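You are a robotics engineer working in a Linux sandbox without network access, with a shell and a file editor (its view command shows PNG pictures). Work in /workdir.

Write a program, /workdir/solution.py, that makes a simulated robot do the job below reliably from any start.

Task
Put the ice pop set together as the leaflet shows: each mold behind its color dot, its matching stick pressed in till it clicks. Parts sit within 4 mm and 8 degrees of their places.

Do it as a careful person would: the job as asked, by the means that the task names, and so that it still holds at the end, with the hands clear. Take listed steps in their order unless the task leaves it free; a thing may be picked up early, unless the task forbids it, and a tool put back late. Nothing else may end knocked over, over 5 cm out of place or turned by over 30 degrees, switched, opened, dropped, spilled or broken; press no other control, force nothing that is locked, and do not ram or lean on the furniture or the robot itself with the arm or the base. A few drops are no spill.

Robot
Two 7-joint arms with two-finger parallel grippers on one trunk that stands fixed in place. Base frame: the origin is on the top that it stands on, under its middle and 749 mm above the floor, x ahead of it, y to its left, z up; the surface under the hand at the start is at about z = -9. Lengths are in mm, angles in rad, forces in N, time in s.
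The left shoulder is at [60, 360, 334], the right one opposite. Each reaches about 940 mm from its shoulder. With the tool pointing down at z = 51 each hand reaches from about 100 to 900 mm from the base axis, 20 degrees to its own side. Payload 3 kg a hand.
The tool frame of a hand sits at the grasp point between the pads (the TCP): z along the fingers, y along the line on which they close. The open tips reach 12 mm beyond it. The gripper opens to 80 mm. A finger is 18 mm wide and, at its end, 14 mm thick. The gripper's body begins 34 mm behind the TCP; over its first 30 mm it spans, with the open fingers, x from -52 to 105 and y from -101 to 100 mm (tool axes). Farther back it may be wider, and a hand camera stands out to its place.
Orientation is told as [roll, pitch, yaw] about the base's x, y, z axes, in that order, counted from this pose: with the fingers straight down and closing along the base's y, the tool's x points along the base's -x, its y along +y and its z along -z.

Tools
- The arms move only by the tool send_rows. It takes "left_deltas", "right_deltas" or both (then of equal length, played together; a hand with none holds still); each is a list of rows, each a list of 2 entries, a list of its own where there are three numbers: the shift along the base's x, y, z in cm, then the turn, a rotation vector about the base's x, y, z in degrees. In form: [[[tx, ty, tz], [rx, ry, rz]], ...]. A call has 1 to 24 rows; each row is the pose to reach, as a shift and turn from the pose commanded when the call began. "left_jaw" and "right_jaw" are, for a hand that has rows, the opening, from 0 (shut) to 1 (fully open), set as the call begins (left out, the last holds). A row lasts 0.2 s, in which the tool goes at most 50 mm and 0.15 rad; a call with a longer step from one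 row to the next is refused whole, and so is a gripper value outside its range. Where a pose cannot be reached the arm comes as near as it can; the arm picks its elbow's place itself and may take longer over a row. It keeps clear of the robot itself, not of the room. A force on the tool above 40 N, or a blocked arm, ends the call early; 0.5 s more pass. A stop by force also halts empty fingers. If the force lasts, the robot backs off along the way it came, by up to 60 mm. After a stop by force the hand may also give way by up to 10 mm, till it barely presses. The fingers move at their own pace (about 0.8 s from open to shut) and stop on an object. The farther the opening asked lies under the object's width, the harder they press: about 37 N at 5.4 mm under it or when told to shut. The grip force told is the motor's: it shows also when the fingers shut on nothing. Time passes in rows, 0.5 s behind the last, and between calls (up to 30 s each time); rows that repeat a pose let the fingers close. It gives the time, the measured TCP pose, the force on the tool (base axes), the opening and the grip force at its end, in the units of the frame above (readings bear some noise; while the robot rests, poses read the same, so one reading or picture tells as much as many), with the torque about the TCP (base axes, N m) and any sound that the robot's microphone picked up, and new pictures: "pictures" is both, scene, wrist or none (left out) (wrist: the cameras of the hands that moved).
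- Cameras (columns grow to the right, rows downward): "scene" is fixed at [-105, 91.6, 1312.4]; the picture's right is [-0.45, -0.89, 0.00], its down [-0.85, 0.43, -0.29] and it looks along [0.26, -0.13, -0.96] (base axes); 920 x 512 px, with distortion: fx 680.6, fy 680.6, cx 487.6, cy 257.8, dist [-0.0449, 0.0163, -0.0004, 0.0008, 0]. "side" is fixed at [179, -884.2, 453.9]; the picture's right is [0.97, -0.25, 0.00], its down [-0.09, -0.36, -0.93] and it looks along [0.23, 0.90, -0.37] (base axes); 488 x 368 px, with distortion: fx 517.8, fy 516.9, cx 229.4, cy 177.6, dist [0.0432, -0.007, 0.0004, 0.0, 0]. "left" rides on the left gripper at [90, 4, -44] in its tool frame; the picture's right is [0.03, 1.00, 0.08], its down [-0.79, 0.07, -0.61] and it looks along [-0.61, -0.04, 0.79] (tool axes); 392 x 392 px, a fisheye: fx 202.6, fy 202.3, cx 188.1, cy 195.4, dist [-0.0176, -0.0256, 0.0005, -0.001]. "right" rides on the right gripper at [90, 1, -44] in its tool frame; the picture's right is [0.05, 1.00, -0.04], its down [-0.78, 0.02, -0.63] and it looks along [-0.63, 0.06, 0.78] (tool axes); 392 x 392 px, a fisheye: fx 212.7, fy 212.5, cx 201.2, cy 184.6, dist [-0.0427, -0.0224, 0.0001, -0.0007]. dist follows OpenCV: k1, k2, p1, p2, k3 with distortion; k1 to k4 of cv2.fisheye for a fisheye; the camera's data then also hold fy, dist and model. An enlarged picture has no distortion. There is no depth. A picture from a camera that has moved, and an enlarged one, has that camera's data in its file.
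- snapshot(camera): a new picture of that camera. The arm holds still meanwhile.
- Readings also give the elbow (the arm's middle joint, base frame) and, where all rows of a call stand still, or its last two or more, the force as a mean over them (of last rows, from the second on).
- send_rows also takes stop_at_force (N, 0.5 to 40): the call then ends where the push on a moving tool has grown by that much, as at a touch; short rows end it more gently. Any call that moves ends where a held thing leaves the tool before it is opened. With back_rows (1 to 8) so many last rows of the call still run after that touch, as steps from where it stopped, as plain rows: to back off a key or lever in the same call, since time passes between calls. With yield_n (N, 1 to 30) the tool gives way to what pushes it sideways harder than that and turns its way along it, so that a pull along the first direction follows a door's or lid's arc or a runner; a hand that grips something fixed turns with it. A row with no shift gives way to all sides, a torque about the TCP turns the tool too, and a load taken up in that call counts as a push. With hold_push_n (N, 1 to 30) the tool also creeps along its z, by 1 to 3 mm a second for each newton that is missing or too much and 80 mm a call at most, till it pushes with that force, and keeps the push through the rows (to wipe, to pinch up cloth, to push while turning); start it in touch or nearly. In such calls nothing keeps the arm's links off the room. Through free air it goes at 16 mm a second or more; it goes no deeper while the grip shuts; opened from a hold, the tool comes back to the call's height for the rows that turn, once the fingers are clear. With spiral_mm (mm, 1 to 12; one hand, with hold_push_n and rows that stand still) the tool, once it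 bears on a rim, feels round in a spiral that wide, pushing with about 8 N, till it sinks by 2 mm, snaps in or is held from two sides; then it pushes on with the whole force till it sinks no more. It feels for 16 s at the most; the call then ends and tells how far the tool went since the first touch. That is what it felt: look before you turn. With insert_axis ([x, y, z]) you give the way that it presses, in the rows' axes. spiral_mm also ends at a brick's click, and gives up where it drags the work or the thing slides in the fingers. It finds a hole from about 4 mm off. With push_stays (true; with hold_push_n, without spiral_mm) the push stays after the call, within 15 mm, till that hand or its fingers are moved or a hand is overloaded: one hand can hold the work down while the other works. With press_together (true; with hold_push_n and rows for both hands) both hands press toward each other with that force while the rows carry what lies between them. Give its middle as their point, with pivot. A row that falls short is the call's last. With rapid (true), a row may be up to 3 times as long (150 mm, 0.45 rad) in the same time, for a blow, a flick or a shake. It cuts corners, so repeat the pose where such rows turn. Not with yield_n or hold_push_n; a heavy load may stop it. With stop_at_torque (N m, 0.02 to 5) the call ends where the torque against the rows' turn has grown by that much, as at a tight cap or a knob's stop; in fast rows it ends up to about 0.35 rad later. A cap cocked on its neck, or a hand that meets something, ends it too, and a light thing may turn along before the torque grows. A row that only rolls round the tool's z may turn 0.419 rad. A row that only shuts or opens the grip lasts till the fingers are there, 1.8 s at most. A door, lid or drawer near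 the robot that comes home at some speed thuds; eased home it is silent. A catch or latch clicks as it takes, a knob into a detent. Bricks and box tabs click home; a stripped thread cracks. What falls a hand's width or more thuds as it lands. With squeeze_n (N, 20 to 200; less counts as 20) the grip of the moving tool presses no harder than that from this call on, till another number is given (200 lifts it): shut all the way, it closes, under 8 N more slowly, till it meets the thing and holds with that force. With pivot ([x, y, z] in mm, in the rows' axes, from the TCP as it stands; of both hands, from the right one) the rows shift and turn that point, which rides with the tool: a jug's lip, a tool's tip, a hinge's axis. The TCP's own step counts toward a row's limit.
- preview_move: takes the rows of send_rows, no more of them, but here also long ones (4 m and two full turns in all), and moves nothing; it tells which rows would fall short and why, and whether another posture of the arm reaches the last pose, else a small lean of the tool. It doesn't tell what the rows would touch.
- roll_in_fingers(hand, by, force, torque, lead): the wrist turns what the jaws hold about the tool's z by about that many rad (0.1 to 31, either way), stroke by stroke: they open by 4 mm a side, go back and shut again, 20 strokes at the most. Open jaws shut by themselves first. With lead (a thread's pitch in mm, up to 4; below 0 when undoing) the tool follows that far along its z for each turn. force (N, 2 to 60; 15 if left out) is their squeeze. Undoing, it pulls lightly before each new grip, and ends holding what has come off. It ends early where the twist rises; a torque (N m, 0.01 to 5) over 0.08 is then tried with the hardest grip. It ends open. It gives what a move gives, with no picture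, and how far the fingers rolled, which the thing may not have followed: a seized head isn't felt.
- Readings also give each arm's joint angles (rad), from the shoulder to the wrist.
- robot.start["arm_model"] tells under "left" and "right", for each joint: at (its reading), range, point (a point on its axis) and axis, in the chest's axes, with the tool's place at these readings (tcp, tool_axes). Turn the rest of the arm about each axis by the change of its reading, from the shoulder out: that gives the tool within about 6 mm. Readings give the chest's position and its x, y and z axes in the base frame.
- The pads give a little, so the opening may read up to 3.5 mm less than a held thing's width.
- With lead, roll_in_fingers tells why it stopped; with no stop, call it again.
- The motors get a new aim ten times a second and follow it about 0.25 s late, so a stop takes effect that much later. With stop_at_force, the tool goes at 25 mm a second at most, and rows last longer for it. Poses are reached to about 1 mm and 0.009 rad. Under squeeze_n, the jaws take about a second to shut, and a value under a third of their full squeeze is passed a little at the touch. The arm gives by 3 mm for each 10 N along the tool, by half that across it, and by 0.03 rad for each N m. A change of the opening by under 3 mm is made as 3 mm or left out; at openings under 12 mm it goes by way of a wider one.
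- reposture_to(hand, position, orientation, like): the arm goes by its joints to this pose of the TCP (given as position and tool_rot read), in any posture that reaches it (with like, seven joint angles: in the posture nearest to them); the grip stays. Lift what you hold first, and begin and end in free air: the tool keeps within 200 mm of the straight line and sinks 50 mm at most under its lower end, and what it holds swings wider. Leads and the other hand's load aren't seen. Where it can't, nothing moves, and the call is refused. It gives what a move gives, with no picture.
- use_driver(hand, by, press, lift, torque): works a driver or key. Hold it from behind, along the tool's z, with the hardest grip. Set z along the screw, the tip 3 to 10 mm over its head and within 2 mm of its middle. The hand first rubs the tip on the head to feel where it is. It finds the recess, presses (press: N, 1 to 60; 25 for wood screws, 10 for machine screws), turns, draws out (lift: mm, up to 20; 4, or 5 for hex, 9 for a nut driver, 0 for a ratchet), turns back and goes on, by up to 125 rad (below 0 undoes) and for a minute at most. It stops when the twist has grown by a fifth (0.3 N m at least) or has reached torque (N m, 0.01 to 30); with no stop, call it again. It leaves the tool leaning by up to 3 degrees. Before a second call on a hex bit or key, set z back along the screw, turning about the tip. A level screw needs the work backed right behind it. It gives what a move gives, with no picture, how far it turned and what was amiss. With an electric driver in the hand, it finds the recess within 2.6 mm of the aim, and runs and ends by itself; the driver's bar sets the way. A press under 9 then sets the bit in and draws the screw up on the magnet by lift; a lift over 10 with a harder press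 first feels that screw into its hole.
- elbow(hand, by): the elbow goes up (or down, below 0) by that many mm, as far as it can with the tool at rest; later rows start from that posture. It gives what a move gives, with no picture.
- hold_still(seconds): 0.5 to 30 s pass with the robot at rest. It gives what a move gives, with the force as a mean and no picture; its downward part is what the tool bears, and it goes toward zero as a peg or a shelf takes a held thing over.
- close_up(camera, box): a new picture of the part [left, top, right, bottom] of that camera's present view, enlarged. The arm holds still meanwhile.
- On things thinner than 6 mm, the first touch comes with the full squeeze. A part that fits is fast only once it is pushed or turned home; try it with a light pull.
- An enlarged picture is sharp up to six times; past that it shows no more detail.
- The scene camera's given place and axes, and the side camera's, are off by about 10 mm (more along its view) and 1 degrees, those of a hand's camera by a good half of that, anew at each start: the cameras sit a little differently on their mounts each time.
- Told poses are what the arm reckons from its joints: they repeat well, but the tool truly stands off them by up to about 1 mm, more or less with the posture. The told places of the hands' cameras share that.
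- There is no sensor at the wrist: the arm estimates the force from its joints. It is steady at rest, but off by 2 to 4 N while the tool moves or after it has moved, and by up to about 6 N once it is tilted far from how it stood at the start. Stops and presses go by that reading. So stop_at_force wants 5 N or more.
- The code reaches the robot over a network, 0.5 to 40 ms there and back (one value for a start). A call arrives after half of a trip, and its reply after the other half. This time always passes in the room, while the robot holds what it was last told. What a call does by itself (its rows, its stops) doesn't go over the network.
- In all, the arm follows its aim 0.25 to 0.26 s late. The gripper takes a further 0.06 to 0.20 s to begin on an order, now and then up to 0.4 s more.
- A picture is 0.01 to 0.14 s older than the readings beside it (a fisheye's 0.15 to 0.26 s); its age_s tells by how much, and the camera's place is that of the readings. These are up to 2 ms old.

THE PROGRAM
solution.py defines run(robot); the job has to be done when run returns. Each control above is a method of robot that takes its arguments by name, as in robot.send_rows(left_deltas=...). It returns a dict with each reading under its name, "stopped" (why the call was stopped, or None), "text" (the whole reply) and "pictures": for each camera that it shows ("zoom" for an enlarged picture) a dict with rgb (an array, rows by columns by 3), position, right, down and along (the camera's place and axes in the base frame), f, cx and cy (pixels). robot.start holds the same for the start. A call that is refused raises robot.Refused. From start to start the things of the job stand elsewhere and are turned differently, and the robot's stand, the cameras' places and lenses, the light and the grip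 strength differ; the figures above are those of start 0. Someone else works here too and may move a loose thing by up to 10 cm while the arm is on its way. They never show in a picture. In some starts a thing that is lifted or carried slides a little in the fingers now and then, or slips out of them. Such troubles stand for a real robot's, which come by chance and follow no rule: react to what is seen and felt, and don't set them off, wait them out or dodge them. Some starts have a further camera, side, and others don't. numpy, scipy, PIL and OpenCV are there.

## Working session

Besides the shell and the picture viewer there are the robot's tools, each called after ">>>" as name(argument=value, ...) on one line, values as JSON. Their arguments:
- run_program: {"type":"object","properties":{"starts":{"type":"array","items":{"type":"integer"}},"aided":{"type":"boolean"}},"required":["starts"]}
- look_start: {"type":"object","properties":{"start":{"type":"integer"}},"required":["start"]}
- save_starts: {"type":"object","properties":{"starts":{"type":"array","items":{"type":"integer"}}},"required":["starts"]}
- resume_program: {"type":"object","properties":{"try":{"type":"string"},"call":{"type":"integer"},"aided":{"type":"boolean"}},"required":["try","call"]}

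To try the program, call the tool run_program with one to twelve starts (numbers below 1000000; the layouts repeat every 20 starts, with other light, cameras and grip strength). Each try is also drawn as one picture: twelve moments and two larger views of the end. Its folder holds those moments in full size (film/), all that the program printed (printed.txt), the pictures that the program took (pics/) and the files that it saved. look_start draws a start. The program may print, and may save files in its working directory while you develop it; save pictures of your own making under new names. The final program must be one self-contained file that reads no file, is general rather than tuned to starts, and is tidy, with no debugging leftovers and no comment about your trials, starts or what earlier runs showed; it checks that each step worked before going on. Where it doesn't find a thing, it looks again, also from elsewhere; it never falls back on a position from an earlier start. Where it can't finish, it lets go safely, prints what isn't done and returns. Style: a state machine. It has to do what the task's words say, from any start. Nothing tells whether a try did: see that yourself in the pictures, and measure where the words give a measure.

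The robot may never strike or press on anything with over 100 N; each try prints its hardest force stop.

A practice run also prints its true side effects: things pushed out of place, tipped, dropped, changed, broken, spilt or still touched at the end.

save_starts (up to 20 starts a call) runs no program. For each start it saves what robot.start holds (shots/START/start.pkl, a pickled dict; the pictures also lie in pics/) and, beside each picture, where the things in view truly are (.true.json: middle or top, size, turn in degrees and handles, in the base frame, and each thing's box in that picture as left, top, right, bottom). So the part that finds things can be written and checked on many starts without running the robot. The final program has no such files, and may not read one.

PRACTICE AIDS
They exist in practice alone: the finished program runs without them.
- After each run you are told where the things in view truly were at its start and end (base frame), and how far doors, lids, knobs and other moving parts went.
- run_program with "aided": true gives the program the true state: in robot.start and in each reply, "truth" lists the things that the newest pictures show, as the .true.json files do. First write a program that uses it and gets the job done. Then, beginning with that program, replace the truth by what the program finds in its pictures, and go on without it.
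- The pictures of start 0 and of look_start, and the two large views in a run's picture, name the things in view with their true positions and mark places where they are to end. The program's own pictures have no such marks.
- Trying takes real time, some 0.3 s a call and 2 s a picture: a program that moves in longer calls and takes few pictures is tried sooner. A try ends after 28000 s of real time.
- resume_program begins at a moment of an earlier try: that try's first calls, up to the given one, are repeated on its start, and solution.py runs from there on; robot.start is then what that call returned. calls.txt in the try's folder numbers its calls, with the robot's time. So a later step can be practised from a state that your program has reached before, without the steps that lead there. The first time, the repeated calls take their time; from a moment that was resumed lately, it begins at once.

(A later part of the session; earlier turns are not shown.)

```bash
cd /workdir; grep -H "PRINT\|cpu\|HOOKERR" runs/016_*/log.txt; cp -r dev/src dev/src_016; cat dev/src/k_job.py
```

```text
runs/016_start21/log.txt:1089.1 PRINT All molds are in the stand and all sticks have clicked.
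runs/016_start21/log.txt:1089.1 cpu 189 pictures 160 calls 736
runs/016_start23/log.txt: 138.6 PRINT red mold, set_in: it met something on its way in
runs/016_start23/log.txt:1043.1 PRINT All molds are in the stand and all sticks have clicked.
runs/016_start23/log.txt:1043.1 cpu 212 pictures 158 calls 689
runs/016_start24/log.txt: 934.6 PRINT All molds are in the stand and all sticks have clicked.
runs/016_start24/log.txt: 934.6 cpu 133 pictures 150 calls 667
runs/016_start25/log.txt: 363.2 PRINT purple mold, hand_over: the left arm was stopped on its way
runs/016_start25/log.txt: 980.5 PRINT All molds are in the stand and all sticks have clicked.
runs/016_start25/log.txt: 980.5 cpu 129 pictures 156 calls 718
runs/016_start27/log.txt: 463.8 PRINT blue mold, pick: the fingers met something on their way
runs/016_start27/log.txt:1137.0 PRINT All molds are in the stand and all sticks have clicked.
runs/016_start27/log.txt:1137.0 cpu 178 pictures 160 calls 783
runs/016_start29/log.txt:1089.8 PRINT All molds are in the stand and all sticks have clicked.
runs/016_start29/log.txt:1089.8 cpu 170 pictures 152 calls 727
# ---------------------------------------------------------------- the state machine

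TOUCH, FIRM_PUSH = 8.0, 31.0
SQUEEZE = {"mold": 25, "stick": 200}
MOST_SETBACKS = 10
EASY = 8.0  # a pick that costs less is taken without weighing others
# (yaw, roll, pitch, distance, squint) of a hand's views of a spot
VIEWPOINTS = ((50, 0, 0, 250, 40), (0, 0, 30, 250, 35), (0, 35, 0, 250, 30), (-75, 0, 0, 250, 40),
              (-90, 35, 0, 250, 18), (0, 0, 0, 300, 20), (100, 0, 0, 300, 20), (-40, 20, 15, 300, 30))


class State(Enum):
    CALIBRATE = auto()
    SURVEY = auto()
    CHOOSE = auto()
    SEARCH = auto()
    APPROACH = auto()
    PICK = auto()
    ROUTE = auto()
    HAND_OVER = auto()
    LAY_DOWN = auto()
    CARRY = auto()
    SET_IN = auto()
    PRESS = auto()
    REALIGN = auto()
    CHECK = auto()
    INSPECT = auto()
    RECOVER = auto()
    FINISH = auto()
    DONE = auto()


class Job:
    """Each state is the method of its name, which returns the next state or raises a Setback."""

    def __init__(self, robot):
        self.rig = Rig(robot)
        self.mover = Mover(self.rig, lambda but: np.array([box(1500, 1500, (-100, 130))]))
        self.table = self.eyes = self.part = None
        self.attempt = self.meeting = None
        self.watchers = []
        self.setbacks = 0

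    def run(self):
        state = State.CALIBRATE
        while state is not State.DONE:
            try:
                state = getattr(self, state.name.lower())()
            except (Setback, self.rig.robot.Refused) as trouble:
                print(f"{self.part or 'the set'}, {state.name.lower()}: {trouble}")
                state = self.after_setback(state)
        self.report()

    def after_setback(self, state):
        if state is State.FINISH:
            return State.DONE
        if state in (State.APPROACH, State.PICK) and self.attempt:
            self.part.failed.append(self.attempt)
        (self if self.part is None or state in (State.SURVEY, State.RECOVER) else self.part).setbacks += 1
        hopeless = self.setbacks >= MOST_SETBACKS or self.mover.hold and self.part.setbacks >= 2 * MOST_SETBACKS
        return State.FINISH if hopeless else State.RECOVER

    def report(self):
        undone = [str(part) for part in self.table.parts if not part.placed] if self.table else ["the whole set"]
        print(f"Not done: {', '.join(undone)}." if undone else "All molds are in the stand and all sticks have clicked.")

    # ------------------------------------------------------------ steps that several states use

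    def waiting(self):
        return [part for part in self.table.parts if not part.placed and part.setbacks < MOST_SETBACKS]

    def due(self):
        """The parts that are left of the leaflet's present step."""
        ready = [part for part in self.waiting() if part.kind == "mold" or self.table.twin(part).placed]
        return [part for part in ready if all(part.step <= other.step for other in ready)]

    def views_of(self, hand, spot, margin):
        """Yields views of a spot from those viewpoints that the hand can get to."""
        self.rig.open(hand, FULL_GAP)
        for yaw, roll, pitch, distance, squint in VIEWPOINTS:
            axes = turn(X, -SIDE[hand] * roll) @ turn(Y, pitch) @ turn(Z, SIDE[hand] * yaw) @ DOWN
            if self.mover.go(hand, [viewpoint(self.rig, hand, spot, axes, distance, squint)]):
                self.rig.settle(hand)
                yield self.rig.look(hand, [spot], margin)

    def look_round(self, spot, margin, count):
        """So many views of a spot from different sides, or as many as the hands can get."""
        views = []
        for hand in sorted(HANDS, key=lambda hand: abs(norm(spot - self.rig.arms[hand].points[0]) - 600)):
            if len(views) < count:
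                self.mover.park(OTHER[hand])
                views += itertools.islice(self.views_of(hand, spot, margin), count - len(views))
        return views

    def park_both(self):
        for hand in sorted(HANDS, key=lambda hand: -SIDE[hand] * self.rig.tool(hand)[1, 3]):
            self.mover.park(hand)

    def find_leaflet(self, level):
        view = self.rig.look("scene", np.r_[grid((300, 750), (-450, 450), [0]), grid([750], (-300, 300), [265])])
        return put(find_panel(view, LEAFLET_SHEET, shift(480, 0, level), 240, 40)[1], LEAFLET_BOXES)

    def first_sightings(self):
        """Yields what one view after another shows of the stand, the scene camera's first."""
        centre = np.array([320.0, 0, STAND_HEIGHT])
        yield sight_stand(self.rig.look("scene", grid((90, 560), (-250, 250), [30])), centre, 300)
        for spot in centre + grid((-60, 60), (-100, 100), [0]):
            yield sight_stand(self.rig.look("scene", [spot], 200), spot, 220)
        for hand in HANDS:
            for view in self.views_of(hand, centre + 60 * SIDE[hand] * Y, 220):
                yield sight_stand(view, centre, 300)
            self.mover.park(hand)

    def holds(self, hand, grasp):
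        return max(grasp.width - 7, 1.0) < self.rig.gap(hand) < grasp.width + 4

    def check_hold(self):
        if not self.holds(self.mover.hold.hand, self.mover.hold.grasp):
            raise Setback("it left the fingers")

    def held_pose(self):
        return self.rig.tool(self.mover.hold.hand) @ self.mover.hold.held

    def measure_hold(self, cameras):
        self.check_hold()
        middle = carry(self.held_pose(), self.part.shape.middle)
        if not self.eyes.measure_hold(self.mover.hold, [self.rig.look(name, [middle], 62) for name in cameras]):
            raise Setback("it doesn't sit in the fingers as it should")

    def seated_tool(self):
        return nearest_way_round(self.table.seat(self.part), self.held_pose()) @ inv(self.mover.hold.held)

    def seats(self):
        return [self.table.seat(self.part) @ turn(Z, way) for way in (0, 180)]

    def post_watcher(self):
        hand = self.mover.hold.hand
        self.watchers = [hand, OTHER[hand]] if self.mover.watch(self.table.seat(self.part)) else [hand]
        self.rig.settle(self.watchers[-1])

    def watch(self, place, margin):
        """The views of a place that the working hand and the watching one have."""
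        views, hold = [self.rig.look(name, [place[:3, 3]], margin) for name in self.watchers], self.mover.hold
        for view in views if hold else []:
            view.blinds = joined([view.blinds, put(self.rig.tool(hold.hand), padded(hold.boxes, 1.5))])
        return views

    def take_aim(self):
        """Sees how the part sits in the hand and, for a stick, where exactly its mold is.  Tells if that is there."""
        self.measure_hold(self.watchers)
        if self.part.kind == "mold":
            return True
        mold = self.table.twin(self.part)
        place, support = self.eyes.refit(mold, self.table.seat(mold), self.watch(mold.pose, 60), SLOTTED, 4)
        if support > 0.6:
            self.table.note(mold, place)
        return support > 0.3

    def let_go(self):
        """Opens the hand that holds the part and draws it clear."""
        self.table.note(self.part, self.held_pose())
        hold, self.mover.hold = self.mover.hold, None
        self.rig.open(hold.hand, hold.grasp.width + 10)
        self.rig.slide(hold.hand, self.rig.aim(hold.hand) @ shift(z=-20), pace=10)
        self.rig.slide(hold.hand, shift(z=LIFT - 20) @ self.rig.aim(hold.hand), rest=2)

    def put_down_here(self):
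        """Lowers the held part straight down till it touches something, and lets go of it."""
        hand = self.mover.hold.hand
        drop = corners(put(self.rig.tool(hand), self.mover.riding(hand)))[:, 2].min() - self.table.level
        self.rig.slide(hand, shift(z=-drop) @ self.rig.tool(hand), pace=4, stop_at_force=6)
        self.let_go()

    def reach_for(self):
        self.attempt = None
        pick = self.mover.plan_pick(self.part, self.part.pose, self.table.seat(self.part))
        if pick.hand is None:
            raise Setback("no hand can get at it")
        self.attempt = pick
        self.mover.park(OTHER[pick.hand])
        self.rig.open(pick.hand, pick.grasp.opening)
        self.mover.travel(pick.hand, self.part.pose @ pick.grasp.tool @ shift(z=-pick.lift), pick.posture)
        return pick.hand, pick.grasp

    def accept(self, part, place):
        """Notes where a part is seen, and whether it is done with that."""
        seat = self.table.seat(part)
        part.placed = (part.kind == "mold" or part.clicked) and within(nearest_way_round(place, seat), seat, 5, 7)
        self.table.note(part, seat if part.placed else place)

    def verify(self, part, views):
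        """Raises a Setback unless the part is seen in its seat."""
        place = self.eyes.at_seat(part, views)
        if place is None:
            part.placed, part.pose = False, None
            raise Setback("it isn't in its place")
        self.accept(part, place)
        if not part.placed:
            raise Setback("it doesn't sit right")

    # ------------------------------------------------------------ the states

    def calibrate(self):
        """Finds the stand, and from its dots how the cameras truly sit."""
        rig, mover = self.rig, self.mover
        rig.forget_calibration()
        for hand in HANDS:
            rig.slide(hand, shift(z=max(350 - rig.tool(hand)[2, 3], 0)) @ rig.tool(hand))
        self.park_both()
        leaflet = padded(self.find_leaflet(0), 25)
        mover.obstacles = lambda but: joined([leaflet, [box(1500, 1500, (-100, 115))]])
        first = next(filter(None, self.first_sightings()), None)
        if first is None:
            raise Setback("the stand is not to be seen")
        stand, scale = lay_over(DOTS, first.places)
        shots = [("scene", None, first)] if first.view.name == "scene" else []
        for hand in HANDS:
            mover.park(OTHER[hand])
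            sightings = (sight_stand(view, stand[:3, 3], 150, first.hues) for view in self.views_of(hand, stand[:3, 3], 110))
            own = [(hand, rig.twists(hand), seen) for seen in itertools.islice(filter(None, sightings), 4)]
            if len(own) < 3:
                raise Setback(f"the {hand} hand's camera saw too little of the stand")
            shots += own
        stand, scale, rig.mounts, rig.offsets, miss = calibrate(shots, stand, scale)
        if miss > 0.25:
            raise Setback("the views of the stand disagree")
        hues = {}
        for name in rig.whites:
            own = [seen for camera, _, seen in shots if camera == name] or [first]
            rig.whites[name] = np.median([seen.white for seen in own], axis=0)
            shifts = [(seen.hues - first.hues + 180) % 360 - 180 for seen in own if len(seen.slots) == len(SLOTS)]
            hues[name] = first.hues + np.median(shifts or [0.0], axis=0)
        self.table = Table(stand, scale, name_colors(first.hues))
        self.eyes = Eyes(rig, self.table, hues)
        mover.obstacles = self.table.obstacles
        self.table.leaflet = leaflet
        return State.SURVEY

    def survey(self):
        """Looks over the whole table with the arms out of the way."""
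        table, eyes = self.table, self.eyes
        self.park_both()
        table.leaflet = self.find_leaflet(table.level)
        if not eyes.find_stand(self.rig.look("scene", [table.stand[:3, 3]], 230)):
            hand = OTHER[self.mover.hold.hand] if self.mover.hold else HANDS[0]
            if not any(map(eyes.find_stand, self.views_of(hand, table.stand[:3, 3], 220))):
                raise Setback("the stand is not to be seen")
            self.mover.park(hand)
        centres = [np.array([340.0, y, 0]) for y in (260, -260)]
        views = [self.rig.look("scene", centre + grid((-270, 270), (-310, 310), [30])) for centre in centres]
        held = self.mover.hold and self.mover.hold.part
        for part in sorted(table.parts, key=lambda part: part.pose is None):
            if part.placed or part is held or part.pose is not None and table.in_its_mold(part, part.pose):
                continue
            for view, centre in zip(views, centres):
                place = eyes.search(part, [view], centre, 400)
                if place is not None and all(norm(carry(place, part.shape.middle) - spot) > 15 for spot in part.mirages):
                    table.note(part, place)
                    break
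        molds = [part.middle for part in table.parts if part.kind == "mold" and part.pose is not None and not part.placed]
        if molds:
            score, frame, scale = find_panel(views[0], TRAY_RIM, shift(*np.median(molds, 0)[:2], table.level), 130, 45, 0.2)
            if score > 0.5:
                table.note_tray(frame, scale)
        return State.ROUTE if held else State.CHOOSE

    def choose(self):
        """Takes up the easiest of the parts that are due or, if all are hemmed in, a neighbour to lay aside."""
        self.part = next((part for part in self.waiting() if part.pose is None), None)
        if self.part:
            return State.SEARCH
        due = self.due()
        if not due:
            return State.INSPECT
        cost = functools.cache(lambda part: self.mover.plan_pick(part, part.pose, self.table.seat(part)).cost + part.setbacks)
        self.part = next((part for part in due if cost(part) < EASY), None) or min(due, key=cost)
        if np.isinf(cost(self.part)):
            gaps = {other: norm(other.middle - self.part.middle) for other in self.waiting()}
            neighbours = (other for other in sorted(gaps, key=gaps.get) if gaps[other] < 150)
            self.part = next((other for other in neighbours if np.isfinite(cost(other))), self.part)
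        return State.APPROACH

    def search(self):
        """Looks for a lost part with the hands' cameras, from several sides at each spot, the likeliest spots first."""
        part, table = self.part, self.table
        kin = [other.last_seen for other in table.parts if other.kind == part.kind and other.last_seen is not None]
        hint = part.last_seen if part.last_seen is not None else np.median(kin or [table.stand[:3, 3]], axis=0)
        spots = grid((230, 450), (-400, -200, 0, 200, 400), [0])
        for spot in (hint, *spots[np.argsort(norm(spots - hint, axis=1))]):
            spot = np.r_[spot[:2], table.level + 50]
            views = self.look_round(spot, 170, 4)
            places = itertools.chain([self.eyes.at_seat(part, views)] if len(views) > 1 else [],
                                     (self.eyes.search(part, pair, spot, 260) for pair in itertools.combinations(views, 2)))
            for place in (place for place in places if place is not None):
                place, support = self.eyes.refit(part, place, views, LOOSE, 5)
                if support > 0.55:
                    self.accept(part, place)
                    return State.CHOOSE
        part.setbacks += MOST_SETBACKS // 2
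        raise Setback("it is nowhere to be seen")

    def approach(self):
        """Brings a hand over the part and takes a close look at it and its neighbours."""
        part, table = self.part, self.table
        hand, _ = self.reach_for()
        self.attempt = None
        self.rig.settle(hand)
        view = self.rig.look(hand, [part.middle], 110)
        for other in table.parts:
            if other is not part and other.pose is not None and not other.placed and norm(other.middle - part.middle) < 130:
                place, support = self.eyes.refit(other, other.pose, [view])
                if support > 0.65:
                    table.note(other, place)
        place, support = self.eyes.refit(part, part.pose, [view])
        if support < 0.75:
            found = self.eyes.search(part, [view], part.middle, 200)
            if found is not None and self.eyes.refit(part, found, [view])[1] > max(support, 0.55):
                place = found
            elif support < 0.55:
                part.mirages.append(part.middle)
                part.pose = None
                raise Setback("it isn't where it was")
        moved = not within(place, part.pose, 15, 20)
        table.note(part, place)
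        if moved:
            raise Setback("it lies otherwise than it was seen")
        return State.PICK

    def pick(self):
        part, rig = self.part, self.rig
        hand, grasp = self.reach_for()
        if not rig.slide(hand, part.pose @ grasp.tool @ shift(z=-50), rest=2):
            raise Setback("the hand didn't get down to it")
        place, support = self.eyes.refit(part, part.pose, [rig.look(hand, [part.middle], 65)], reach=5)
        if support < 0.5 or not within(place, part.pose, 5, 6):
            raise Setback("it isn't where it was a moment ago")
        self.table.note(part, place)
        tool = place @ grasp.tool
        rig.slide(hand, tool @ shift(z=-38))
        rig.slide(hand, tool, pace=8, stop_at_force=TOUCH)
        if not within(tool, rig.tool(hand), 3.5, 4):
            raise Setback("the fingers met something on their way")
        rig.shut(hand, SQUEEZE[part.kind])
        if not self.holds(hand, grasp):
            rig.open(hand, grasp.opening)
            raise Setback("the fingers didn't get hold of it")
        self.mover.hold = Hold(hand, part, grasp, inv(grasp.tool))
        part.pose, part.mirages, part.failed = None, [], []
        if self.table.in_its_mold(part, place):
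            return State.REALIGN
        rig.slide(hand, shift(z=25) @ tool, pace=10)
        rig.slide(hand, shift(z=self.attempt.lift) @ tool, pace=20)
        return State.ROUTE

    def route(self):
        """Decides how the held part gets on: to its seat, into the other hand, or down on the table."""
        mover, hold, part = self.mover, self.mover.hold, self.part
        self.check_hold()
        wanted = part in self.due()
        if wanted and hold.grasp.top and mover.plan_set_down(self.seats(), HOVER):
            return State.CARRY
        giving, gap = inv(hold.held), self.rig.gap(hold.hand)
        takers = [grasp for grasp in takeovers(part, giving, gap, top=True)
                  if wanted and mover.setting_in(OTHER[hold.hand], part, grasp, self.table.seat(part)) < DETOUR]
        if not takers and (lying_rest(part, giving) @ giving)[2, 2] > STEEP:
            takers = takeovers(part, giving, gap, top=False)
        self.meeting = takers and mover.plan_handover(takers)
        return State.HAND_OVER if self.meeting else State.LAY_DOWN

    def hand_over(self):
        rig, mover, hold = self.rig, self.mover, self.mover.hold
        place, grasp, giver_posture, taker_posture = self.meeting
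        giver, taker = hold.hand, OTHER[hold.hand]
        mover.park(taker)
        mover.travel(giver, place @ inv(hold.held), giver_posture)
        self.check_hold()
        rig.open(taker, grasp.opening)
        mover.travel(taker, place @ grasp.tool @ shift(z=-70), taker_posture)
        rig.settle(taker)
        self.measure_hold(HANDS)
        tool = self.held_pose() @ grasp.tool
        if not within(tool, place @ grasp.tool, 25, 20):
            raise Setback("it has shifted in the fingers")
        rig.slide(taker, tool @ shift(z=-40))
        if not rig.slide(taker, tool, pace=8, stop_at_force=TOUCH):
            raise Setback("the other hand didn't get to it")
        rig.shut(taker, SQUEEZE[self.part.kind])
        if not self.holds(taker, grasp):
            rig.open(taker, grasp.opening)
            raise Setback("the other hand didn't get hold of it")
        mover.hold = Hold(taker, self.part, grasp, inv(grasp.tool))
        rig.open(giver, hold.grasp.width + 16)
        rig.slide(giver, rig.aim(giver) @ shift(z=-80), pace=20, rest=2)
        self.measure_hold(HANDS)
        return State.ROUTE

    def lay_down(self):
        mover, hold, part = self.mover, self.mover.hold, self.part
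        options = mover.plan_set_down(mover.free_places(self.table.level), LIFT)
        if not options:
            raise Setback("there is no place to lay it down")
        good = (option for option in options if mover.plan_pick(part, option[0], self.table.seat(part)).cost < DETOUR)
        place, posture = next(good, options[0])
        tool = place @ inv(hold.held)
        mover.park(OTHER[hold.hand])
        mover.travel(hold.hand, shift(z=LIFT) @ tool, posture)
        self.rig.slide(hold.hand, shift(z=45) @ tool, pace=20)
        self.rig.slide(hold.hand, shift(z=-2) @ tool, pace=4, stop_at_force=6)
        self.check_hold()
        self.let_go()
        part.setbacks += 1
        return State.CHOOSE

    def carry(self):
        """Takes the part over its seat and sees where the stand is now."""
        hold, stand = self.mover.hold, self.table.stand
        seat, posture = self.mover.plan_set_down(self.seats(), HOVER)[0]
        self.mover.park(OTHER[hold.hand])
        self.mover.travel(hold.hand, shift(z=HOVER) @ seat @ inv(hold.held), posture)
        self.check_hold()
        self.post_watcher()
        if not self.eyes.refit_stand(self.watch(stand, 125)):
            raise Setback("the stand isn't where it was")
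        return State.SET_IN if within(stand, self.table.stand, 5, 4) else State.ROUTE

    def set_in(self):
        """Lowers a mold into its slot, or a stick's blade into its mold."""
        rig, hand = self.rig, self.mover.hold.hand
        if not self.take_aim():
            mold = self.table.twin(self.part)
            mold.placed, mold.pose = False, None
            raise Setback("its mold isn't in the stand")
        entry, depth = (55, -1) if self.part.kind == "mold" else (70, 42)
        rig.slide(hand, shift(z=HOVER - 20) @ self.seated_tool(), pace=10)
        goal = shift(z=depth) @ self.seated_tool()
        if rig.slide(hand, shift(z=entry) @ self.seated_tool(), pace=10, stop_at_force=TOUCH):
            rig.slide(hand, goal, pace=5, stop_at_force=TOUCH)
        self.check_hold()
        if not within(goal, rig.tool(hand), 6, 5):
            raise Setback("it met something on its way in")
        if self.part.kind == "stick":
            return State.PRESS
        self.let_go()
        return State.CHECK

    def press(self):
        """Presses the stick, a little farther each time, till it has clicked and bears on the rim."""
        rig, hand, part = self.rig, self.mover.hold.hand, self.part
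        home, clicks = self.seated_tool(), rig.clicks
        rig.slide(hand, shift(z=4) @ home, pace=4, stop_at_force=TOUCH)
        for height in np.arange((rig.tool(hand) - home)[2, 3] - 2, -30, -2):
            enough = FIRM_PUSH / 2 if rig.clicks > clicks else FIRM_PUSH
            if not rig.slide(hand, shift(z=height) @ home, rest=1) or rig.force(hand)[2] > enough:
                break
        part.clicked |= rig.clicks > clicks
        rig.slide(hand, shift(z=0.5) @ rig.tool(hand), pace=5)
        if part.clicked:
            self.let_go()
            return State.CHECK
        part.setbacks += 1
        if part.setbacks >= MOST_SETBACKS:
            raise Setback("it doesn't click")
        return State.REALIGN

    def realign(self):
        """Eases a stick just off its mold's rim, so little that a mold which comes along stays in its slot."""
        rig, hand = self.rig, self.mover.hold.hand
        self.check_hold()
        rig.slide(hand, shift(z=12) @ rig.tool(hand), pace=5)
        self.post_watcher()
        self.take_aim()
        rig.slide(hand, shift(z=14) @ self.seated_tool(), pace=3, stop_at_force=TOUCH)
        return State.PRESS

    def check(self):
        """Looks whether the part sits as it should."""
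        self.verify(self.part, self.watch(self.table.seat(self.part), 65))
        return State.CHOOSE

    def inspect(self):
        """Looks the finished set over once more."""
        views = self.look_round(self.table.stand[:3, 3] + SEAT_HEIGHT * Z, 125, 4)
        if not (views and self.eyes.refit_stand(views)):
            raise Setback("the stand isn't where it was")
        for part in self.table.parts:
            if part.placed and (part.kind == "stick" or not self.table.twin(part).placed):
                self.part = part
                self.verify(part, views)
        self.part = None
        return State.FINISH

    def recover(self):
        """Draws both hands clear, and has the table looked at anew."""
        rig, hold = self.rig, self.mover.hold
        for hand in HANDS:
            rig.settle(hand)
        if hold and not self.holds(hold.hand, hold.grasp):
            hold.part.last_seen = carry(self.held_pose(), hold.part.shape.middle)
            self.mover.hold = None
        elif hold and self.table.in_its_mold(hold.part, self.held_pose()):
            self.put_down_here()
        hold = self.mover.hold
        for hand in sorted(HANDS, key=lambda hand: bool(hold and hold.hand == hand)):
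            if apart(*map(rig.tool, HANDS))[0] < 90:
                rig.slide(hand, rig.tool(hand) @ shift(z=-70), pace=15)
            rise = (self.table.level if self.table else 0) + (210 if hold else 160) - rig.tool(hand)[2, 3]
            if rise > 0:
                rig.slide(hand, shift(z=rise) @ rig.tool(hand), pace=15)
        return State.SURVEY if self.table else State.CALIBRATE

    def finish(self):
        if self.mover.hold:
            with contextlib.suppress(Setback, self.rig.robot.Refused):
                self.lay_down()
        if self.mover.hold:
            self.put_down_here()
        self.park_both()
        return State.DONE


def run(robot):
    Job(robot).run()
```

```bash
cd /workdir && cat dev/src/i_plan.py dev/src/j_eyes.py
```

```text
# ---------------------------------------------------------------- planning and making moves

MARGIN, LIFT, HOVER = 15.0, 110.0, 125.0
LIFT_COSTS = {LIFT: 0.0, 63.0: 3.0}
ARM_GAP = 21.0  # what the robot keeps between its two arms
STEEP = -0.6  # at the table, the upward part of a tool's z is below this
HANDOVER, DETOUR = 3.0, 10.0  # the costs of changing hands, and of laying a part down to grasp it anew


@dataclass
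class Hold:
    """A part in a hand; `held` is its pose in the tool's frame."""
    hand: str
    part: Part
    grasp: Grasp
    held: np.ndarray

    @property
    def boxes(self):
        return put(self.held, self.part.shape.boxes)


@dataclass(eq=False)
class Pick:
    """A way to pick a part up.  The posture is the one a lift's length before the grasp."""
    cost: float
    hand: str = None
    grasp: Grasp = None
    lift: float = LIFT
    posture: np.ndarray = None


def backed(tool, distances):
    return np.array([tool @ shift(z=-distance) for distance in distances])


def raised(tool, heights):
    return np.array([shift(z=height) @ tool for height in heights])


def pick_stroke(tool, lift):
    return joined([backed(tool, (lift, 50, 25, 0)), raised(tool, (25, 50, lift))])


def tightness(room):
    return np.where(room > 0.5, 6 / (1 + abs(room)), np.inf)


def viewpoint(rig, hand, spot, axes, distance, squint):
    """The tool pose with these axes from which the camera sees the spot, `squint` degrees off the fingers' line."""
    return shift(*(spot - carry(axes, rig.brackets[hand][:3, 3] + carry(turn(Y, -squint), distance * Z)))) @ axes


def takeovers(part, tool, gap, top):
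    """The plain top grasps, or side grasps, that leave room for another hand which holds the part like this."""
    giver = put(tool, hand_boxes(gap))[None]
    return [grasp for grasp in part.grasps if grasp.plain and grasp.top == top
            and clearance(giver, put(grasp.tool, hand_boxes(grasp.opening)))[0] > 3]


def lying_rest(part, tool):
    """Of the ways that the part can lie on the table, the one in which this tool points down the most."""
    rests = [rest @ turn(Z, way) for rest in part.shape.rests if abs(rest[2, 2]) < 0.5 for way in (0, 180)]
    rest = min(rests, key=lambda rest: (rest @ tool)[2, 2])
    return shift(*-carry(rest, part.shape.middle) * (1, 1, 0)) @ rest


class Mover:
    """Finds postures and ways that keep clear of the things and of the robot, and moves the arms along them."""

    def __init__(self, rig, obstacles):
        self.rig, self.obstacles = rig, obstacles
        self.hold = None
        self.parked = {hand: joined([]) for hand in HANDS}
        self.random = np.random.default_rng(0)

    def riding(self, hand):
        load = [self.hold.boxes] if self.hold and self.hold.hand == hand else []
        return joined([hand_boxes(self.rig.gap(hand)), *load])

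    def bulk(self, hand):
        return self.rig.arms[hand].bulk(self.rig.posture(hand)[None], self.riding(hand))[0]

    def around(self, hand, other_arm=None, but=()):
        """What this arm has to keep clear of.  Unless its boxes are given, the other arm is taken to be parked."""
        other = OTHER[hand]
        other_arm = joined([self.rig.arms[other].column, self.parked[other] if other_arm is None else other_arm])
        return joined([self.obstacles(but), self.rig.fixtures, padded(other_arm, ARM_GAP)])

    def room(self, hand, postures, riding, obstacles):
        arm = self.rig.arms[hand]
        bulk = arm.bulk(postures, riding)
        return np.minimum(clearance(bulk, obstacles), clearance(bulk[:, 6:], arm.column))

    def hand_room(self, hand, tools, riding, obstacles):
        return clearance(put(tools[..., None, :, :], riding), joined([obstacles, self.rig.arms[hand].column]))

    def follow(self, hand, strokes, obstacles):
        """For each row of tool poses, the best postures that lead through it, and their cost (infinite if none)."""
        arm, strokes = self.rig.arms[hand], np.array(strokes)
        seeds = np.array([arm.seeds(stroke[0]) for stroke in strokes])
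        goals = np.repeat(strokes, seeds.shape[1], axis=0)
        postures, chain, costs = seeds.reshape(-1, 7), [], 0.0
        for step in range(strokes.shape[1]):
            postures, reached = arm.solve(goals[:, step], postures, 0 if step else 30)
            room = self.room(hand, postures, joined([]), obstacles)
            costs = np.maximum(costs, np.where(reached, arm.strain(postures) + tightness(room), np.inf))
            chain.append(postures)
        costs = costs + 0.03 * abs(chain[0] - self.rig.posture(hand)).sum(1)
        best = np.arange(len(strokes)) * seeds.shape[1] + costs.reshape(len(strokes), -1).argmin(1)
        return np.stack(chain, 1)[best], costs[best]

    def route(self, hand, goal):
        """Postures that lead to the goal's in free air, the shortest way through a random road map, or None."""
        arm, riding = self.rig.arms[hand], self.riding(hand)
        obstacles = self.around(hand, self.bulk(OTHER[hand]))
        nodes = np.array([self.rig.posture(hand), goal])
        needed = np.minimum(self.room(hand, nodes, riding, obstacles) - 1, MARGIN)

        def free(i, j):
            postures = np.linspace(nodes[i], nodes[j], int(abs(nodes[i] - nodes[j]).max() / 0.04) + 3)
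            from_ends = abs(postures[:, None] - nodes[:2]).max(2)
            return np.all(self.room(hand, postures, riding, obstacles)
                          >= np.minimum((needed + 40 * np.maximum(from_ends - 0.1, 0)).min(1), MARGIN))

        for scatter in (0.0, 0.15, 0.3, 0.6):
            extra = nodes[0] + np.clip(self.random.uniform(-0.2, 1.2, (60, 1)), 0, 1) * (goal - nodes[0])
            extra = np.clip(extra + self.random.normal(0, scatter, extra.shape), arm.low + 0.15, arm.high - 0.15)
            nodes = np.concatenate([nodes, extra[self.room(hand, extra, riding, obstacles) > 25][:20 * bool(scatter)]])
            queue, visited = [(0.0, 0.0, [0])], set()
            while queue:
                _, length, way = heapq.heappop(queue)
                if way[-1] in visited or (len(way) > 1 and not free(*way[-2:])):
                    continue
                if way[-1] == 1:
                    return nodes[way]
                visited.add(way[-1])
                for node, leg in enumerate(norm(nodes - nodes[way[-1]], axis=1) + 0.3):
                    heapq.heappush(queue, (length + leg + norm(nodes[node] - goal), length + leg, way + [node]))
        return None

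    def try_travel(self, hand, goal, posture):
        """Takes the tool to a pose if there is a free way, and tells whether there was."""
        rig, arm = self.rig, self.rig.arms[hand]
        if within(goal, rig.tool(hand), 1.5, 1) and abs(posture - rig.posture(hand)).max() < 1:
            return True
        way = self.route(hand, posture)
        if way is None:
            return False
        stops = [stop for start, end in zip(way, way[1:])
                 for stop in np.linspace(start, end, int(abs(end - start)[:6].max() / 1.1) + 2)[1:]]
        for tool, stop in zip([*arm.tools(np.array(stops))[:-1], goal], stops):
            try:
                rig.swing(hand, tool, stop)
            except rig.robot.Refused:
                for via in (*arm.tools(np.linspace(rig.posture(hand), stop, 9)[1:-1]), tool):
                    if not rig.slide(hand, via, stop_at_force=12):
                        break
            if not within(tool, rig.tool(hand), 15, 8):
                raise Setback(f"the {hand} arm was stopped on its way")
        return True

    def travel(self, hand, goal, posture):
        if not self.try_travel(hand, goal, posture):
            raise Setback(f"the {hand} arm has no free way")

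    def go(self, hand, goals, other_arm=None):
        """Goes to the first of these tool poses that is free and within easy reach.  Tells whether there was one."""
        goals = np.array(goals)
        obstacles = self.around(hand, self.bulk(OTHER[hand]) if other_arm is None else other_arm)
        goals = goals[self.hand_room(hand, goals, self.riding(hand), obstacles) > MARGIN]
        for batch in (goals[first:first + 12] for first in range(0, len(goals), 12)):
            postures, costs = self.follow(hand, batch[:, None], obstacles)
            if any(self.try_travel(hand, batch[k], postures[k, 0]) for k in np.nonzero(costs < 2.5)[0][:2]):
                return True
        return False

    def retire(self, hand):
        spots = ((470, 600), (470, 520), (380, 520), (330, 440))
        if not self.go(hand, [flat_pose(x, SIDE[hand] * y, 350, SIDE[hand] * 30) @ DOWN for x, y in spots]):
            return False
        self.parked[hand] = self.bulk(hand)
        return True

    def park(self, hand):
        """Takes an arm to its own side; the other arm too, if that one is in its way."""
        if not (self.retire(hand) or self.retire(OTHER[hand]) and self.retire(hand)):
            raise Setback(f"the {hand} arm can't get out of the way")

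    def watch(self, seat):
        """Brings the free hand to where its camera sees the held part and its seat from the side, if it can."""
        hand, tool = OTHER[self.hold.hand], self.rig.tool(self.hold.hand)
        points = corners(joined([put(tool, self.hold.boxes[:1]), put(seat, self.hold.part.shape.boxes[:1])]))
        screens = joined([self.obstacles(()), self.rig.fixtures, put(tool, joined([PALM, HAND_CAMERA]))])
        options = []
        for bearing, distance, slope, squint in grid(range(0, 360, 15), (310, 380, 460), (22, 34), (58, 40)):
            axes = turn(Z, bearing) @ turn(Y, slope + squint - 90) @ DOWN
            goal = viewpoint(self.rig, hand, points.mean(0), axes, distance, squint)
            eye = carry(goal, self.rig.brackets[hand][:3, 3])
            askew = 1 - abs(unit((eye - tool[:3, 3]) * (1, 1, 0)) @ tool[:3, 1])
            crossing_over = ramp(-SIDE[hand] * goal[1, 3], -250, 100)
            options.append((2 * askew + crossing_over + distance / 150 + 4 * hidden(eye, points, screens).mean(), goal))
        self.rig.open(hand, FULL_GAP)
        working = joined(put(shift(z=-drop), padded(self.bulk(self.hold.hand), 10)) for drop in (0, HOVER / 2, HOVER))
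        working = put(shift(z=seat[2, 3] + HOVER - (tool @ self.hold.held)[2, 3]), working)
        return self.go(hand, [goal for _, goal in sorted(options, key=lambda option: option[0])], working)

    def lowering(self, hand, tools, gap, height, but=()):
        """For lowering the tool from a height into each of these poses: the posture up there, and the cost."""
        strokes = np.array([raised(tool, (height, height / 2, 0)) for tool in tools])
        obstacles = self.around(hand, but=but)
        postures, costs = self.follow(hand, strokes, obstacles)
        return postures[:, 0], costs + tightness(self.hand_room(hand, strokes, hand_boxes(gap), obstacles).min(1))

    def setting_in(self, hand, part, grasp, seat):
        tools = [seat @ turn(Z, way) @ grasp.tool for way in (0, 180)]
        return self.lowering(hand, tools, grasp.width + 8, HOVER, [part])[1].min()

    def list_picks(self, part, place):
        """The picks that the hands have room for, the cheapest first."""
        around = {hand: self.around(hand, but=[part]) for hand in HANDS}
        grasps = [grasp for grasp in part.grasps if (place @ grasp.tool)[2, 2] < STEEP]
        hands = np.array([put(place @ grasp.tool, hand_boxes(grasp.opening)) for grasp in grasps])
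        fitting = (clearance(hands, self.obstacles([part])) > 0) & (clearance(hands[:, 6:], put(place, part.shape.boxes)) > 4)
        picks = []
        for grasp, hand in itertools.product(itertools.compress(grasps, fitting), HANDS):
            tool = place @ grasp.tool
            strokes = np.array([pick_stroke(tool, lift) for lift in LIFT_COSTS])
            rooms = self.hand_room(hand, strokes, hand_boxes(grasp.opening), around[hand]).min(1)
            failures = sum(hand == tried.hand and within(grasp.tool, tried.grasp.tool, 15, 10) for tried in part.failed)
            cost = (grasp.cost + HANDOVER * (not grasp.top) + 6 * (1 + tool[2, 2]) + 2 * failures ** 2
                    + 2 * ramp(-SIDE[hand] * tool[1, 3], -100, 150))
            picks += [Pick(cost + LIFT_COSTS[lift] + tightness(room), hand, grasp, lift) for lift, room in zip(LIFT_COSTS, rooms)]
        return sorted(picks, key=lambda pick: pick.cost)

    def plan_pick(self, part, place, seat):
        """The best pick that an arm can reach, counting the way on to the seat.  Its cost is infinite if there is none."""
        @functools.cache
        def onward(hand, grasp, at_once=False):
            takers = [] if grasp.top else takeovers(part, grasp.tool, grasp.opening, top=True)
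            direct = (self.setting_in(hand, part, grasp, seat) if grasp.top
                      else onward(OTHER[hand], takers[0], True) if takers else np.inf)
            layings = 1 if (lying_rest(part, grasp.tool) @ grasp.tool)[2, 2] < STEEP else 2
            return direct if at_once else min(direct, DETOUR * layings + HANDOVER * grasp.top)

        picks, best = self.list_picks(part, place), Pick(np.inf)
        while picks and picks[0].cost < best.cost - 0.5:
            hand = picks[0].hand
            batch = [pick for pick in picks if pick.hand == hand][:12]
            picks = [pick for pick in picks if pick not in batch]
            strokes = [pick_stroke(place @ pick.grasp.tool, pick.lift) for pick in batch]
            for pick, postures, cost in zip(batch, *self.follow(hand, strokes, self.around(hand, but=[part]))):
                if pick.cost + cost < best.cost:
                    pick.cost, pick.posture = pick.cost + cost + onward(hand, pick.grasp), postures[0]
                    best = min(best, pick, key=lambda one: one.cost)
        return best

    def plan_handover(self, grasps):
        """Where the hands can meet: the part's pose, one of the grasps, and the postures of giver and waiting taker."""
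        giver, taker = self.hold.hand, OTHER[self.hold.hand]
        giving = inv(self.hold.held)
        variants = grid((340, 410, 280), (0, 80, -80), (235, 300), (0, -30, -60, 25), (0, 25, -25), (0, 20, -20))
        oddness = abs(variants - variants[0]) @ (1 / 70, 1 / 80, 1 / 65, 1 / 30, 1 / 25, 1 / 20)
        around = {hand: self.around(hand, joined([])) for hand in HANDS}
        for batch in np.array_split(variants[np.argsort(oddness)][:180], 15):
            options = []
            for grasp, (x, y, z, tip, yaw, roll) in itertools.product(grasps, batch):
                across = SIDE[giver] * (grasp.tool - giving)[:3, 2]
                up = 0.01 * grasp.tool[:3, 0] - (grasp.tool + giving)[:3, 2]
                level = inv(facing(up, np.cross(across, up), (grasp.tool + giving)[:3, 3] / 2))
                options.append((flat_pose(x, y, z, yaw) @ turn(X, roll) @ turn(Y, tip) @ level, grasp))
            strokes = {giver: np.array([backed(place @ giving, (0, 80)) for place, _ in options]),
                       taker: np.array([backed(place @ grasp.tool, (0, 70)) for place, grasp in options])}
            postures, bulks, costs = {}, {}, 0.0
            for hand in HANDS:
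                postures[hand], efforts = self.follow(hand, strokes[hand], around[hand])
                room = self.hand_room(hand, strokes[hand], self.riding(hand), around[hand]).min(1)
                bulks[hand] = self.rig.arms[hand].bulk(postures[hand][:, 0], FLANGE)
                costs = costs + efforts + tightness(room - MARGIN)
            for k in np.argsort(costs):
                if costs[k] < 4 and clearance(bulks[giver][k][None], bulks[taker][k])[0] > ARM_GAP + 5:
                    return *options[k], postures[giver][k, 0], postures[taker][k, 1]
        return None

    def plan_set_down(self, places, height):
        """Those poses that the held part can be lowered into from a height, best first, with the postures up there."""
        tools = np.array(places) @ inv(self.hold.held)
        postures, costs = self.lowering(self.hold.hand, tools, self.hold.grasp.width + 8, height)
        return [(places[k], postures[k]) for k in np.argsort(costs) if np.isfinite(costs[k])]

    def free_places(self, level):
        """Poses on open parts of the table in which the held part can lie with room for a hand."""
        shape, giving = self.hold.part.shape, inv(self.hold.held)
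        rest = lying_rest(self.hold.part, giving)
        fixtures = joined([self.around(self.hold.hand), self.rig.arms[self.hold.hand].column])
        tall = fixtures[[corners([one])[:, 2].max() > level + 6 for one in fixtures]]
        draws = self.random.uniform((180, -440, level, 0), (580, 440, level, 360), (1500, 4))
        places = np.array([flat_pose(*draw) for draw in draws]) @ rest
        hand = put(giving, hand_boxes(self.hold.grasp.width + 14))
        room = clearance(put(places[:, None], joined([hand, shape.boxes])), tall, enough=MARGIN)
        return places[np.argsort(-room, kind="stable")[:30]]


# ---------------------------------------------------------------- looking for things

# How far a fit may shift (mm) and turn (rad) a thing: on its support, in its slot, in the air, between the pads.
RESTING = (15, 15, 0.3, 0.005, 0.005, 0.4)
SLOTTED = (1, 1, 0.01, 1e-4, 1e-4, 0.03)
LOOSE = (15, 15, 15, 0.4, 0.4, 0.4)
PINCHED = (6, 0.7, 6, 0.06, 0.25, 0.03)


class Eyes:
    """Turns views into poses of the things on the table and in the hands."""

    def __init__(self, rig, table, hues):
        self.rig, self.table, self.hues = rig, table, hues

    def sight(self, view, part):
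        twin, usual = self.table.twin(part), HUES[part.color]
        hue = usual + 0.4 * ((self.hues[view.name][part.slot] - usual + 180) % 360 - 180)
        leeway = 7 if part.color in ("red", "orange", "yellow") else 15
        return Sight(view, view.tint(hue, leeway), self.table.screens([part, twin]),
                     joined([]) if twin.pose is None else put(twin.pose, padded(twin.shape.boxes, -0.5)))

    def refit(self, part, guess, views, spread=RESTING, reach=8.0):
        sights = [self.sight(view, part) for view in views]
        return fit(part.shape, guess, sights, shift(*carry(guess, part.shape.middle)), spread, reach)

    def search(self, part, views, centre, reach):
        """The pose of a part within reach of a spot, or None.  With one view it has to rest in a plain way."""
        sights = [self.sight(view, part) for view in views]
        centre = np.r_[centre[:2], self.table.level + 15]
        decoys = joined([self.table.leaflet, sights[0].alike])
        sets = itertools.product(*(find_patches(sight, centre, reach, decoys) for sight in sights))
        guesses = [guess for patches in sets if len(patches) == 1 or crossing(patches)[1] < 12
                   for guess in guess_poses(part.shape, patches, self.table.level)]
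        best_score, best = 1.2, None
        for overlap, guess in sorted(guesses, key=lambda guess: -guess[0])[:6 * len(views)]:
            place, support = fit(part.shape, guess, sights, shift(*carry(guess, part.shape.middle)),
                                 *((RESTING, 6) if len(views) == 1 else (LOOSE, 10)))
            if overlap + support > best_score:
                best_score, best = overlap + support, nearest_way_round(place, part.pose)
        return best

    def at_seat(self, part, views):
        """The pose of a part that is seen in or on its seat, or None."""
        place, support = self.refit(part, self.table.seat(part), views, LOOSE if len(views) > 1 else RESTING, 6)
        return place if support > 0.5 else None

    def measure_hold(self, hold, views):
        """Sees how the part sits in the fingers, and tells whether it is there.  One view can't tell its lean."""
        tool = self.rig.tool(hold.hand)
        sights = [self.sight(view, hold.part) for view in views]
        leans, spread = ((0, 15, -15, 30, -30), PINCHED) if len(views) > 1 else ((0,), (*PINCHED[:3], 0.02, 0.003, 0.02))
        best = None, 0.0
        for sunk, lean in itertools.product((0, 10), leans):
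            guess = tool @ shift(*(-sunk * tool[2, :3] * (1, 0, 1))) @ turn(Y, lean) @ hold.held
            found = fit(hold.part.shape, guess, sights, tool, spread, 6)
            if found[1] > best[1] + 0.03:
                best = found
            if best[1] > 0.8:
                break
        if best[1] > 0.5:
            hold.held = inv(tool) @ best[0]
        return best[1] > 0.5

    def refit_stand(self, views):
        """Corrects the stand's pose by its outline.  Tells whether the outline was where it is now thought to be."""
        table = self.table
        sights = [Sight(view, view.paleness(), joined([table.part_boxes(), table.board()]), joined([])) for view in views]
        place, support = fit(table.stand_shape, table.stand, sights, table.stand, (8, 8, 0.1, 1e-3, 1e-3, 0.1))
        if support > 0.6:
            table.note_stand(place)
        return support > 0.6

    def find_stand(self, view):
        """Finds the stand after it may have been moved: by its dots, or else as a pale panel near where it was."""
        table = self.table
        seen = sight_stand(view, table.stand[:3, 3], 250, self.hues[view.name])
        if seen:
            table.note_stand(lay_over(DOTS[seen.slots], seen.places)[0])
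            return True
        score, place, _ = find_panel(view, STAND_RIM * table.scale, table.stand, 130, 80)
        if score > 0.5:
            table.note_stand(place)
        return score > 0.5
```

```bash
cd /workdir && grep -B16 -A3 "PRINT red" runs/016_start23/log.txt | cut -c1-230; echo; grep -B8 -A3 "PRINT purple" runs/016_start25/log.txt | cut -c1-330; echo; grep -B14 -A3 "PRINT blue" runs/016_start27/log.txt | cut -c1-230
```

```text
  97.1     send right [224.8 178.   41.9] off [-0.3  0.1  0.2] gap 42.9 F [-0.6  0.9 -1.2]   
  98.7     send right [224.8 177.5 127. ] off [-0.2 -0.2  0.3] gap 42.9 F [-0.9  1.5 -0.4]   
  98.7 == ROUTE red mold call 60
  98.7 == HAND_OVER red mold call 60
 109.7   hold right [17, 18] [0.97] [ 1.2 -0.1  0.1] [ 0.  -0.1 -0.1] ERR [ 0.8 -0.2  0.5] tilt 50/51
 114.7     send left [345.5  19.5 247.1] off [-0.2 -0.1 -0.3] gap 30.4 F [ 0.9 -0.1  0. ]   
 118.0   hold left [19, 20] [0.98] [ 0.3 -0.  -0.6] [-0.2  0.3 -0.2] ERR [ 0.2 -0.7  0.7] tilt 50/50
 118.0 == ROUTE red mold call 74
 118.0 == CARRY red mold call 74
 130.7   watch True [-136.1 -253.4 -177.1]
 131.6   stand 21 True [0.76] [ 271.4 -104.5   44.6] 2.2 ('TRUE', [271.0, -104.0], 2.0)
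 131.6 == SET_IN red mold call 83
 131.6   hold left [23, 24] [0.99] [ 0.2  0.1 -0.6] [-0.1  0.1 -0.5] ERR [ 0.1 -1.   0.5] tilt 0/0
 133.0     send left [200.9 -74.3 186. ] off [ 0.2 -0.  -0.2] gap 30.4 F [ 0.  -1.1  0.9]   
 135.6     send left [200.8 -73.8 136.4] off [0.1 0.4 0.2] gap 30.4 F [ 1.5  0.3 -0.9]   
 138.6     send left [200.5 -74.1  88. ] off [-0.2  0.   7.7] gap 29.2 F [ 0.5 -0.8  1.9] NOT REACHED stopped in row 12 (left hand): the force on the tool changed by as much as was asked; the commanded pose now lies on the row's l
 138.6 PRINT red mold, set_in: it met something on its way in
 138.6 == RECOVER red mold call 88
 139.5     send left [200.5 -74.1  88. ] off [-0. -0.  0.] gap 29.2 F [ 0.5 -0.7  1.3]   
 142.6     send left [200.8 -74.4 204.2] off [0.2 0.  0.3] gap 29.2 F [ 0.5  0.5 -0.2]   

 353.6     send left [494.5 320.7 139.2] off [0.1 0.6 0.4] gap 38.8 F [2.3 1.  0.1]   
 353.6 REFUSED reposture_to it found no way there; nothing moved
 356.5     send left [529.2 272.6 132.3] off [0.2 0.7 0.1] gap 38.8 F [ 1.7 -0.1 -0.3]   
 358.8     send left [559.6 242.5 140.3] off [ 0.2 -0.2  0.7] gap 38.8 F [ 2.  -1.5  0.4]   
 360.3     send left [579.7 232.9 151.3] off [0.8 0.2 0.5] gap 38.8 F [1.3 0.2 1.7]   
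 361.2     send left [582.3 235.4 157.9] off [ 0.1 -0.  -0.3] gap 38.8 F [ 2.4  0.1 -0.4]   
 362.3     send left [567.3 241.  158.9] off [ 0.2 -0.2  0. ] gap 38.8 F [ 1.7 -0.1 -0.6]   
 363.2     send left [558.1 242.4 157.3] off [23.4  1.3  3. ] gap 38.8 F [ 1.6 -0.4  1. ] NOT REACHED  ['left hand out of reach, approached as far as the arm can: row 1 (row 1: joint 6, 7 at its end (1 is at the shoulder); short by 7.0 mm and 0.035 rad)']
 363.2 PRINT purple mold, hand_over: the left arm was stopped on its way
 363.2 == RECOVER purple mold call 236
 364.2     send left [558.  242.2 157.1] off [-0.1 -0.2 -0.2] gap 38.8 F [ 1.6 -0.2  0.8]   
 366.0     send left [556.5 242.8 167.4] off [ -1.5   0.6 -40.8] gap 38.8 F [ 1.2 -0.4  0.8] NOT REACHED  ['left hand out of reach, approached as far as the arm can: row 2 (row 2: joint 6, 7 at its end (1 is at the shoulder); short by 14.0 mm and 0.017 rad)']

 431.1 == CHECK green mold call 276
 431.1   refit green mold [63, 64] [0.97] [0.6 0.7] ERR [-0.2 -0.4  0.8] tilt 1/0
 431.1 == CHOOSE green mold call 278
 431.1   plan purple mold cost 19.5 left z -51 w 42 open 55 tilt 11 lift 63 [ 0.7  0.3 -0.9  2.8 -2.7 -0.4 -0.6]
 431.1   plan blue mold cost 12.8 left z -43 w 42 open 55 tilt 4 lift 110 [ 1.  -1.1 -1.4  2.9 -1.3  1.2 -2.4]
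 431.1 == APPROACH blue mold call 278
 431.1   plan blue mold cost 12.8 left z -43 w 42 open 55 tilt 4 lift 110 [ 1.  -1.1 -1.4  2.9 -1.3  1.2 -2.4]
 446.4 REFUSED reposture_to it found no way there; nothing moved
 458.3   refit purple mold [65] [0.92] [2.6 1.6] ERR [-2.3 -0.6  0.2] tilt 86/86
 458.3   refit blue mold [65] [0.9] [0.6 0.1] ERR [-1.1 -0.   0.2] tilt 86/86
 458.3 == PICK blue mold call 294
 458.3   plan blue mold cost 12.8 left z -43 w 42 open 55 tilt 4 lift 110 [ 1.  -1.1 -1.4  2.9 -1.3  1.2 -2.4]
 462.2   refit blue mold [66] [0.98] [0.2 0.3] ERR [-1.   0.1  0.3] tilt 86/86
 463.8     send left [336.4 386.2  63.6] off [ 2.8  0.1 37.4] gap 55.0 F [ 0.  -0.2  1.5] NOT REACHED  ["left hand out of reach, approached as far as the arm can: row 1 (row 1: the arm would meet the robot's body; short by 7.0 mm 
 463.8 PRINT blue mold, pick: the fingers met something on their way
 463.8 == RECOVER blue mold call 299
 468.7 == SURVEY blue mold call 302
 473.9   stand 68 True [] [236.9  26.4  47.7] 23.2 ('TRUE', [237.0, 27.0], 23.0)
```

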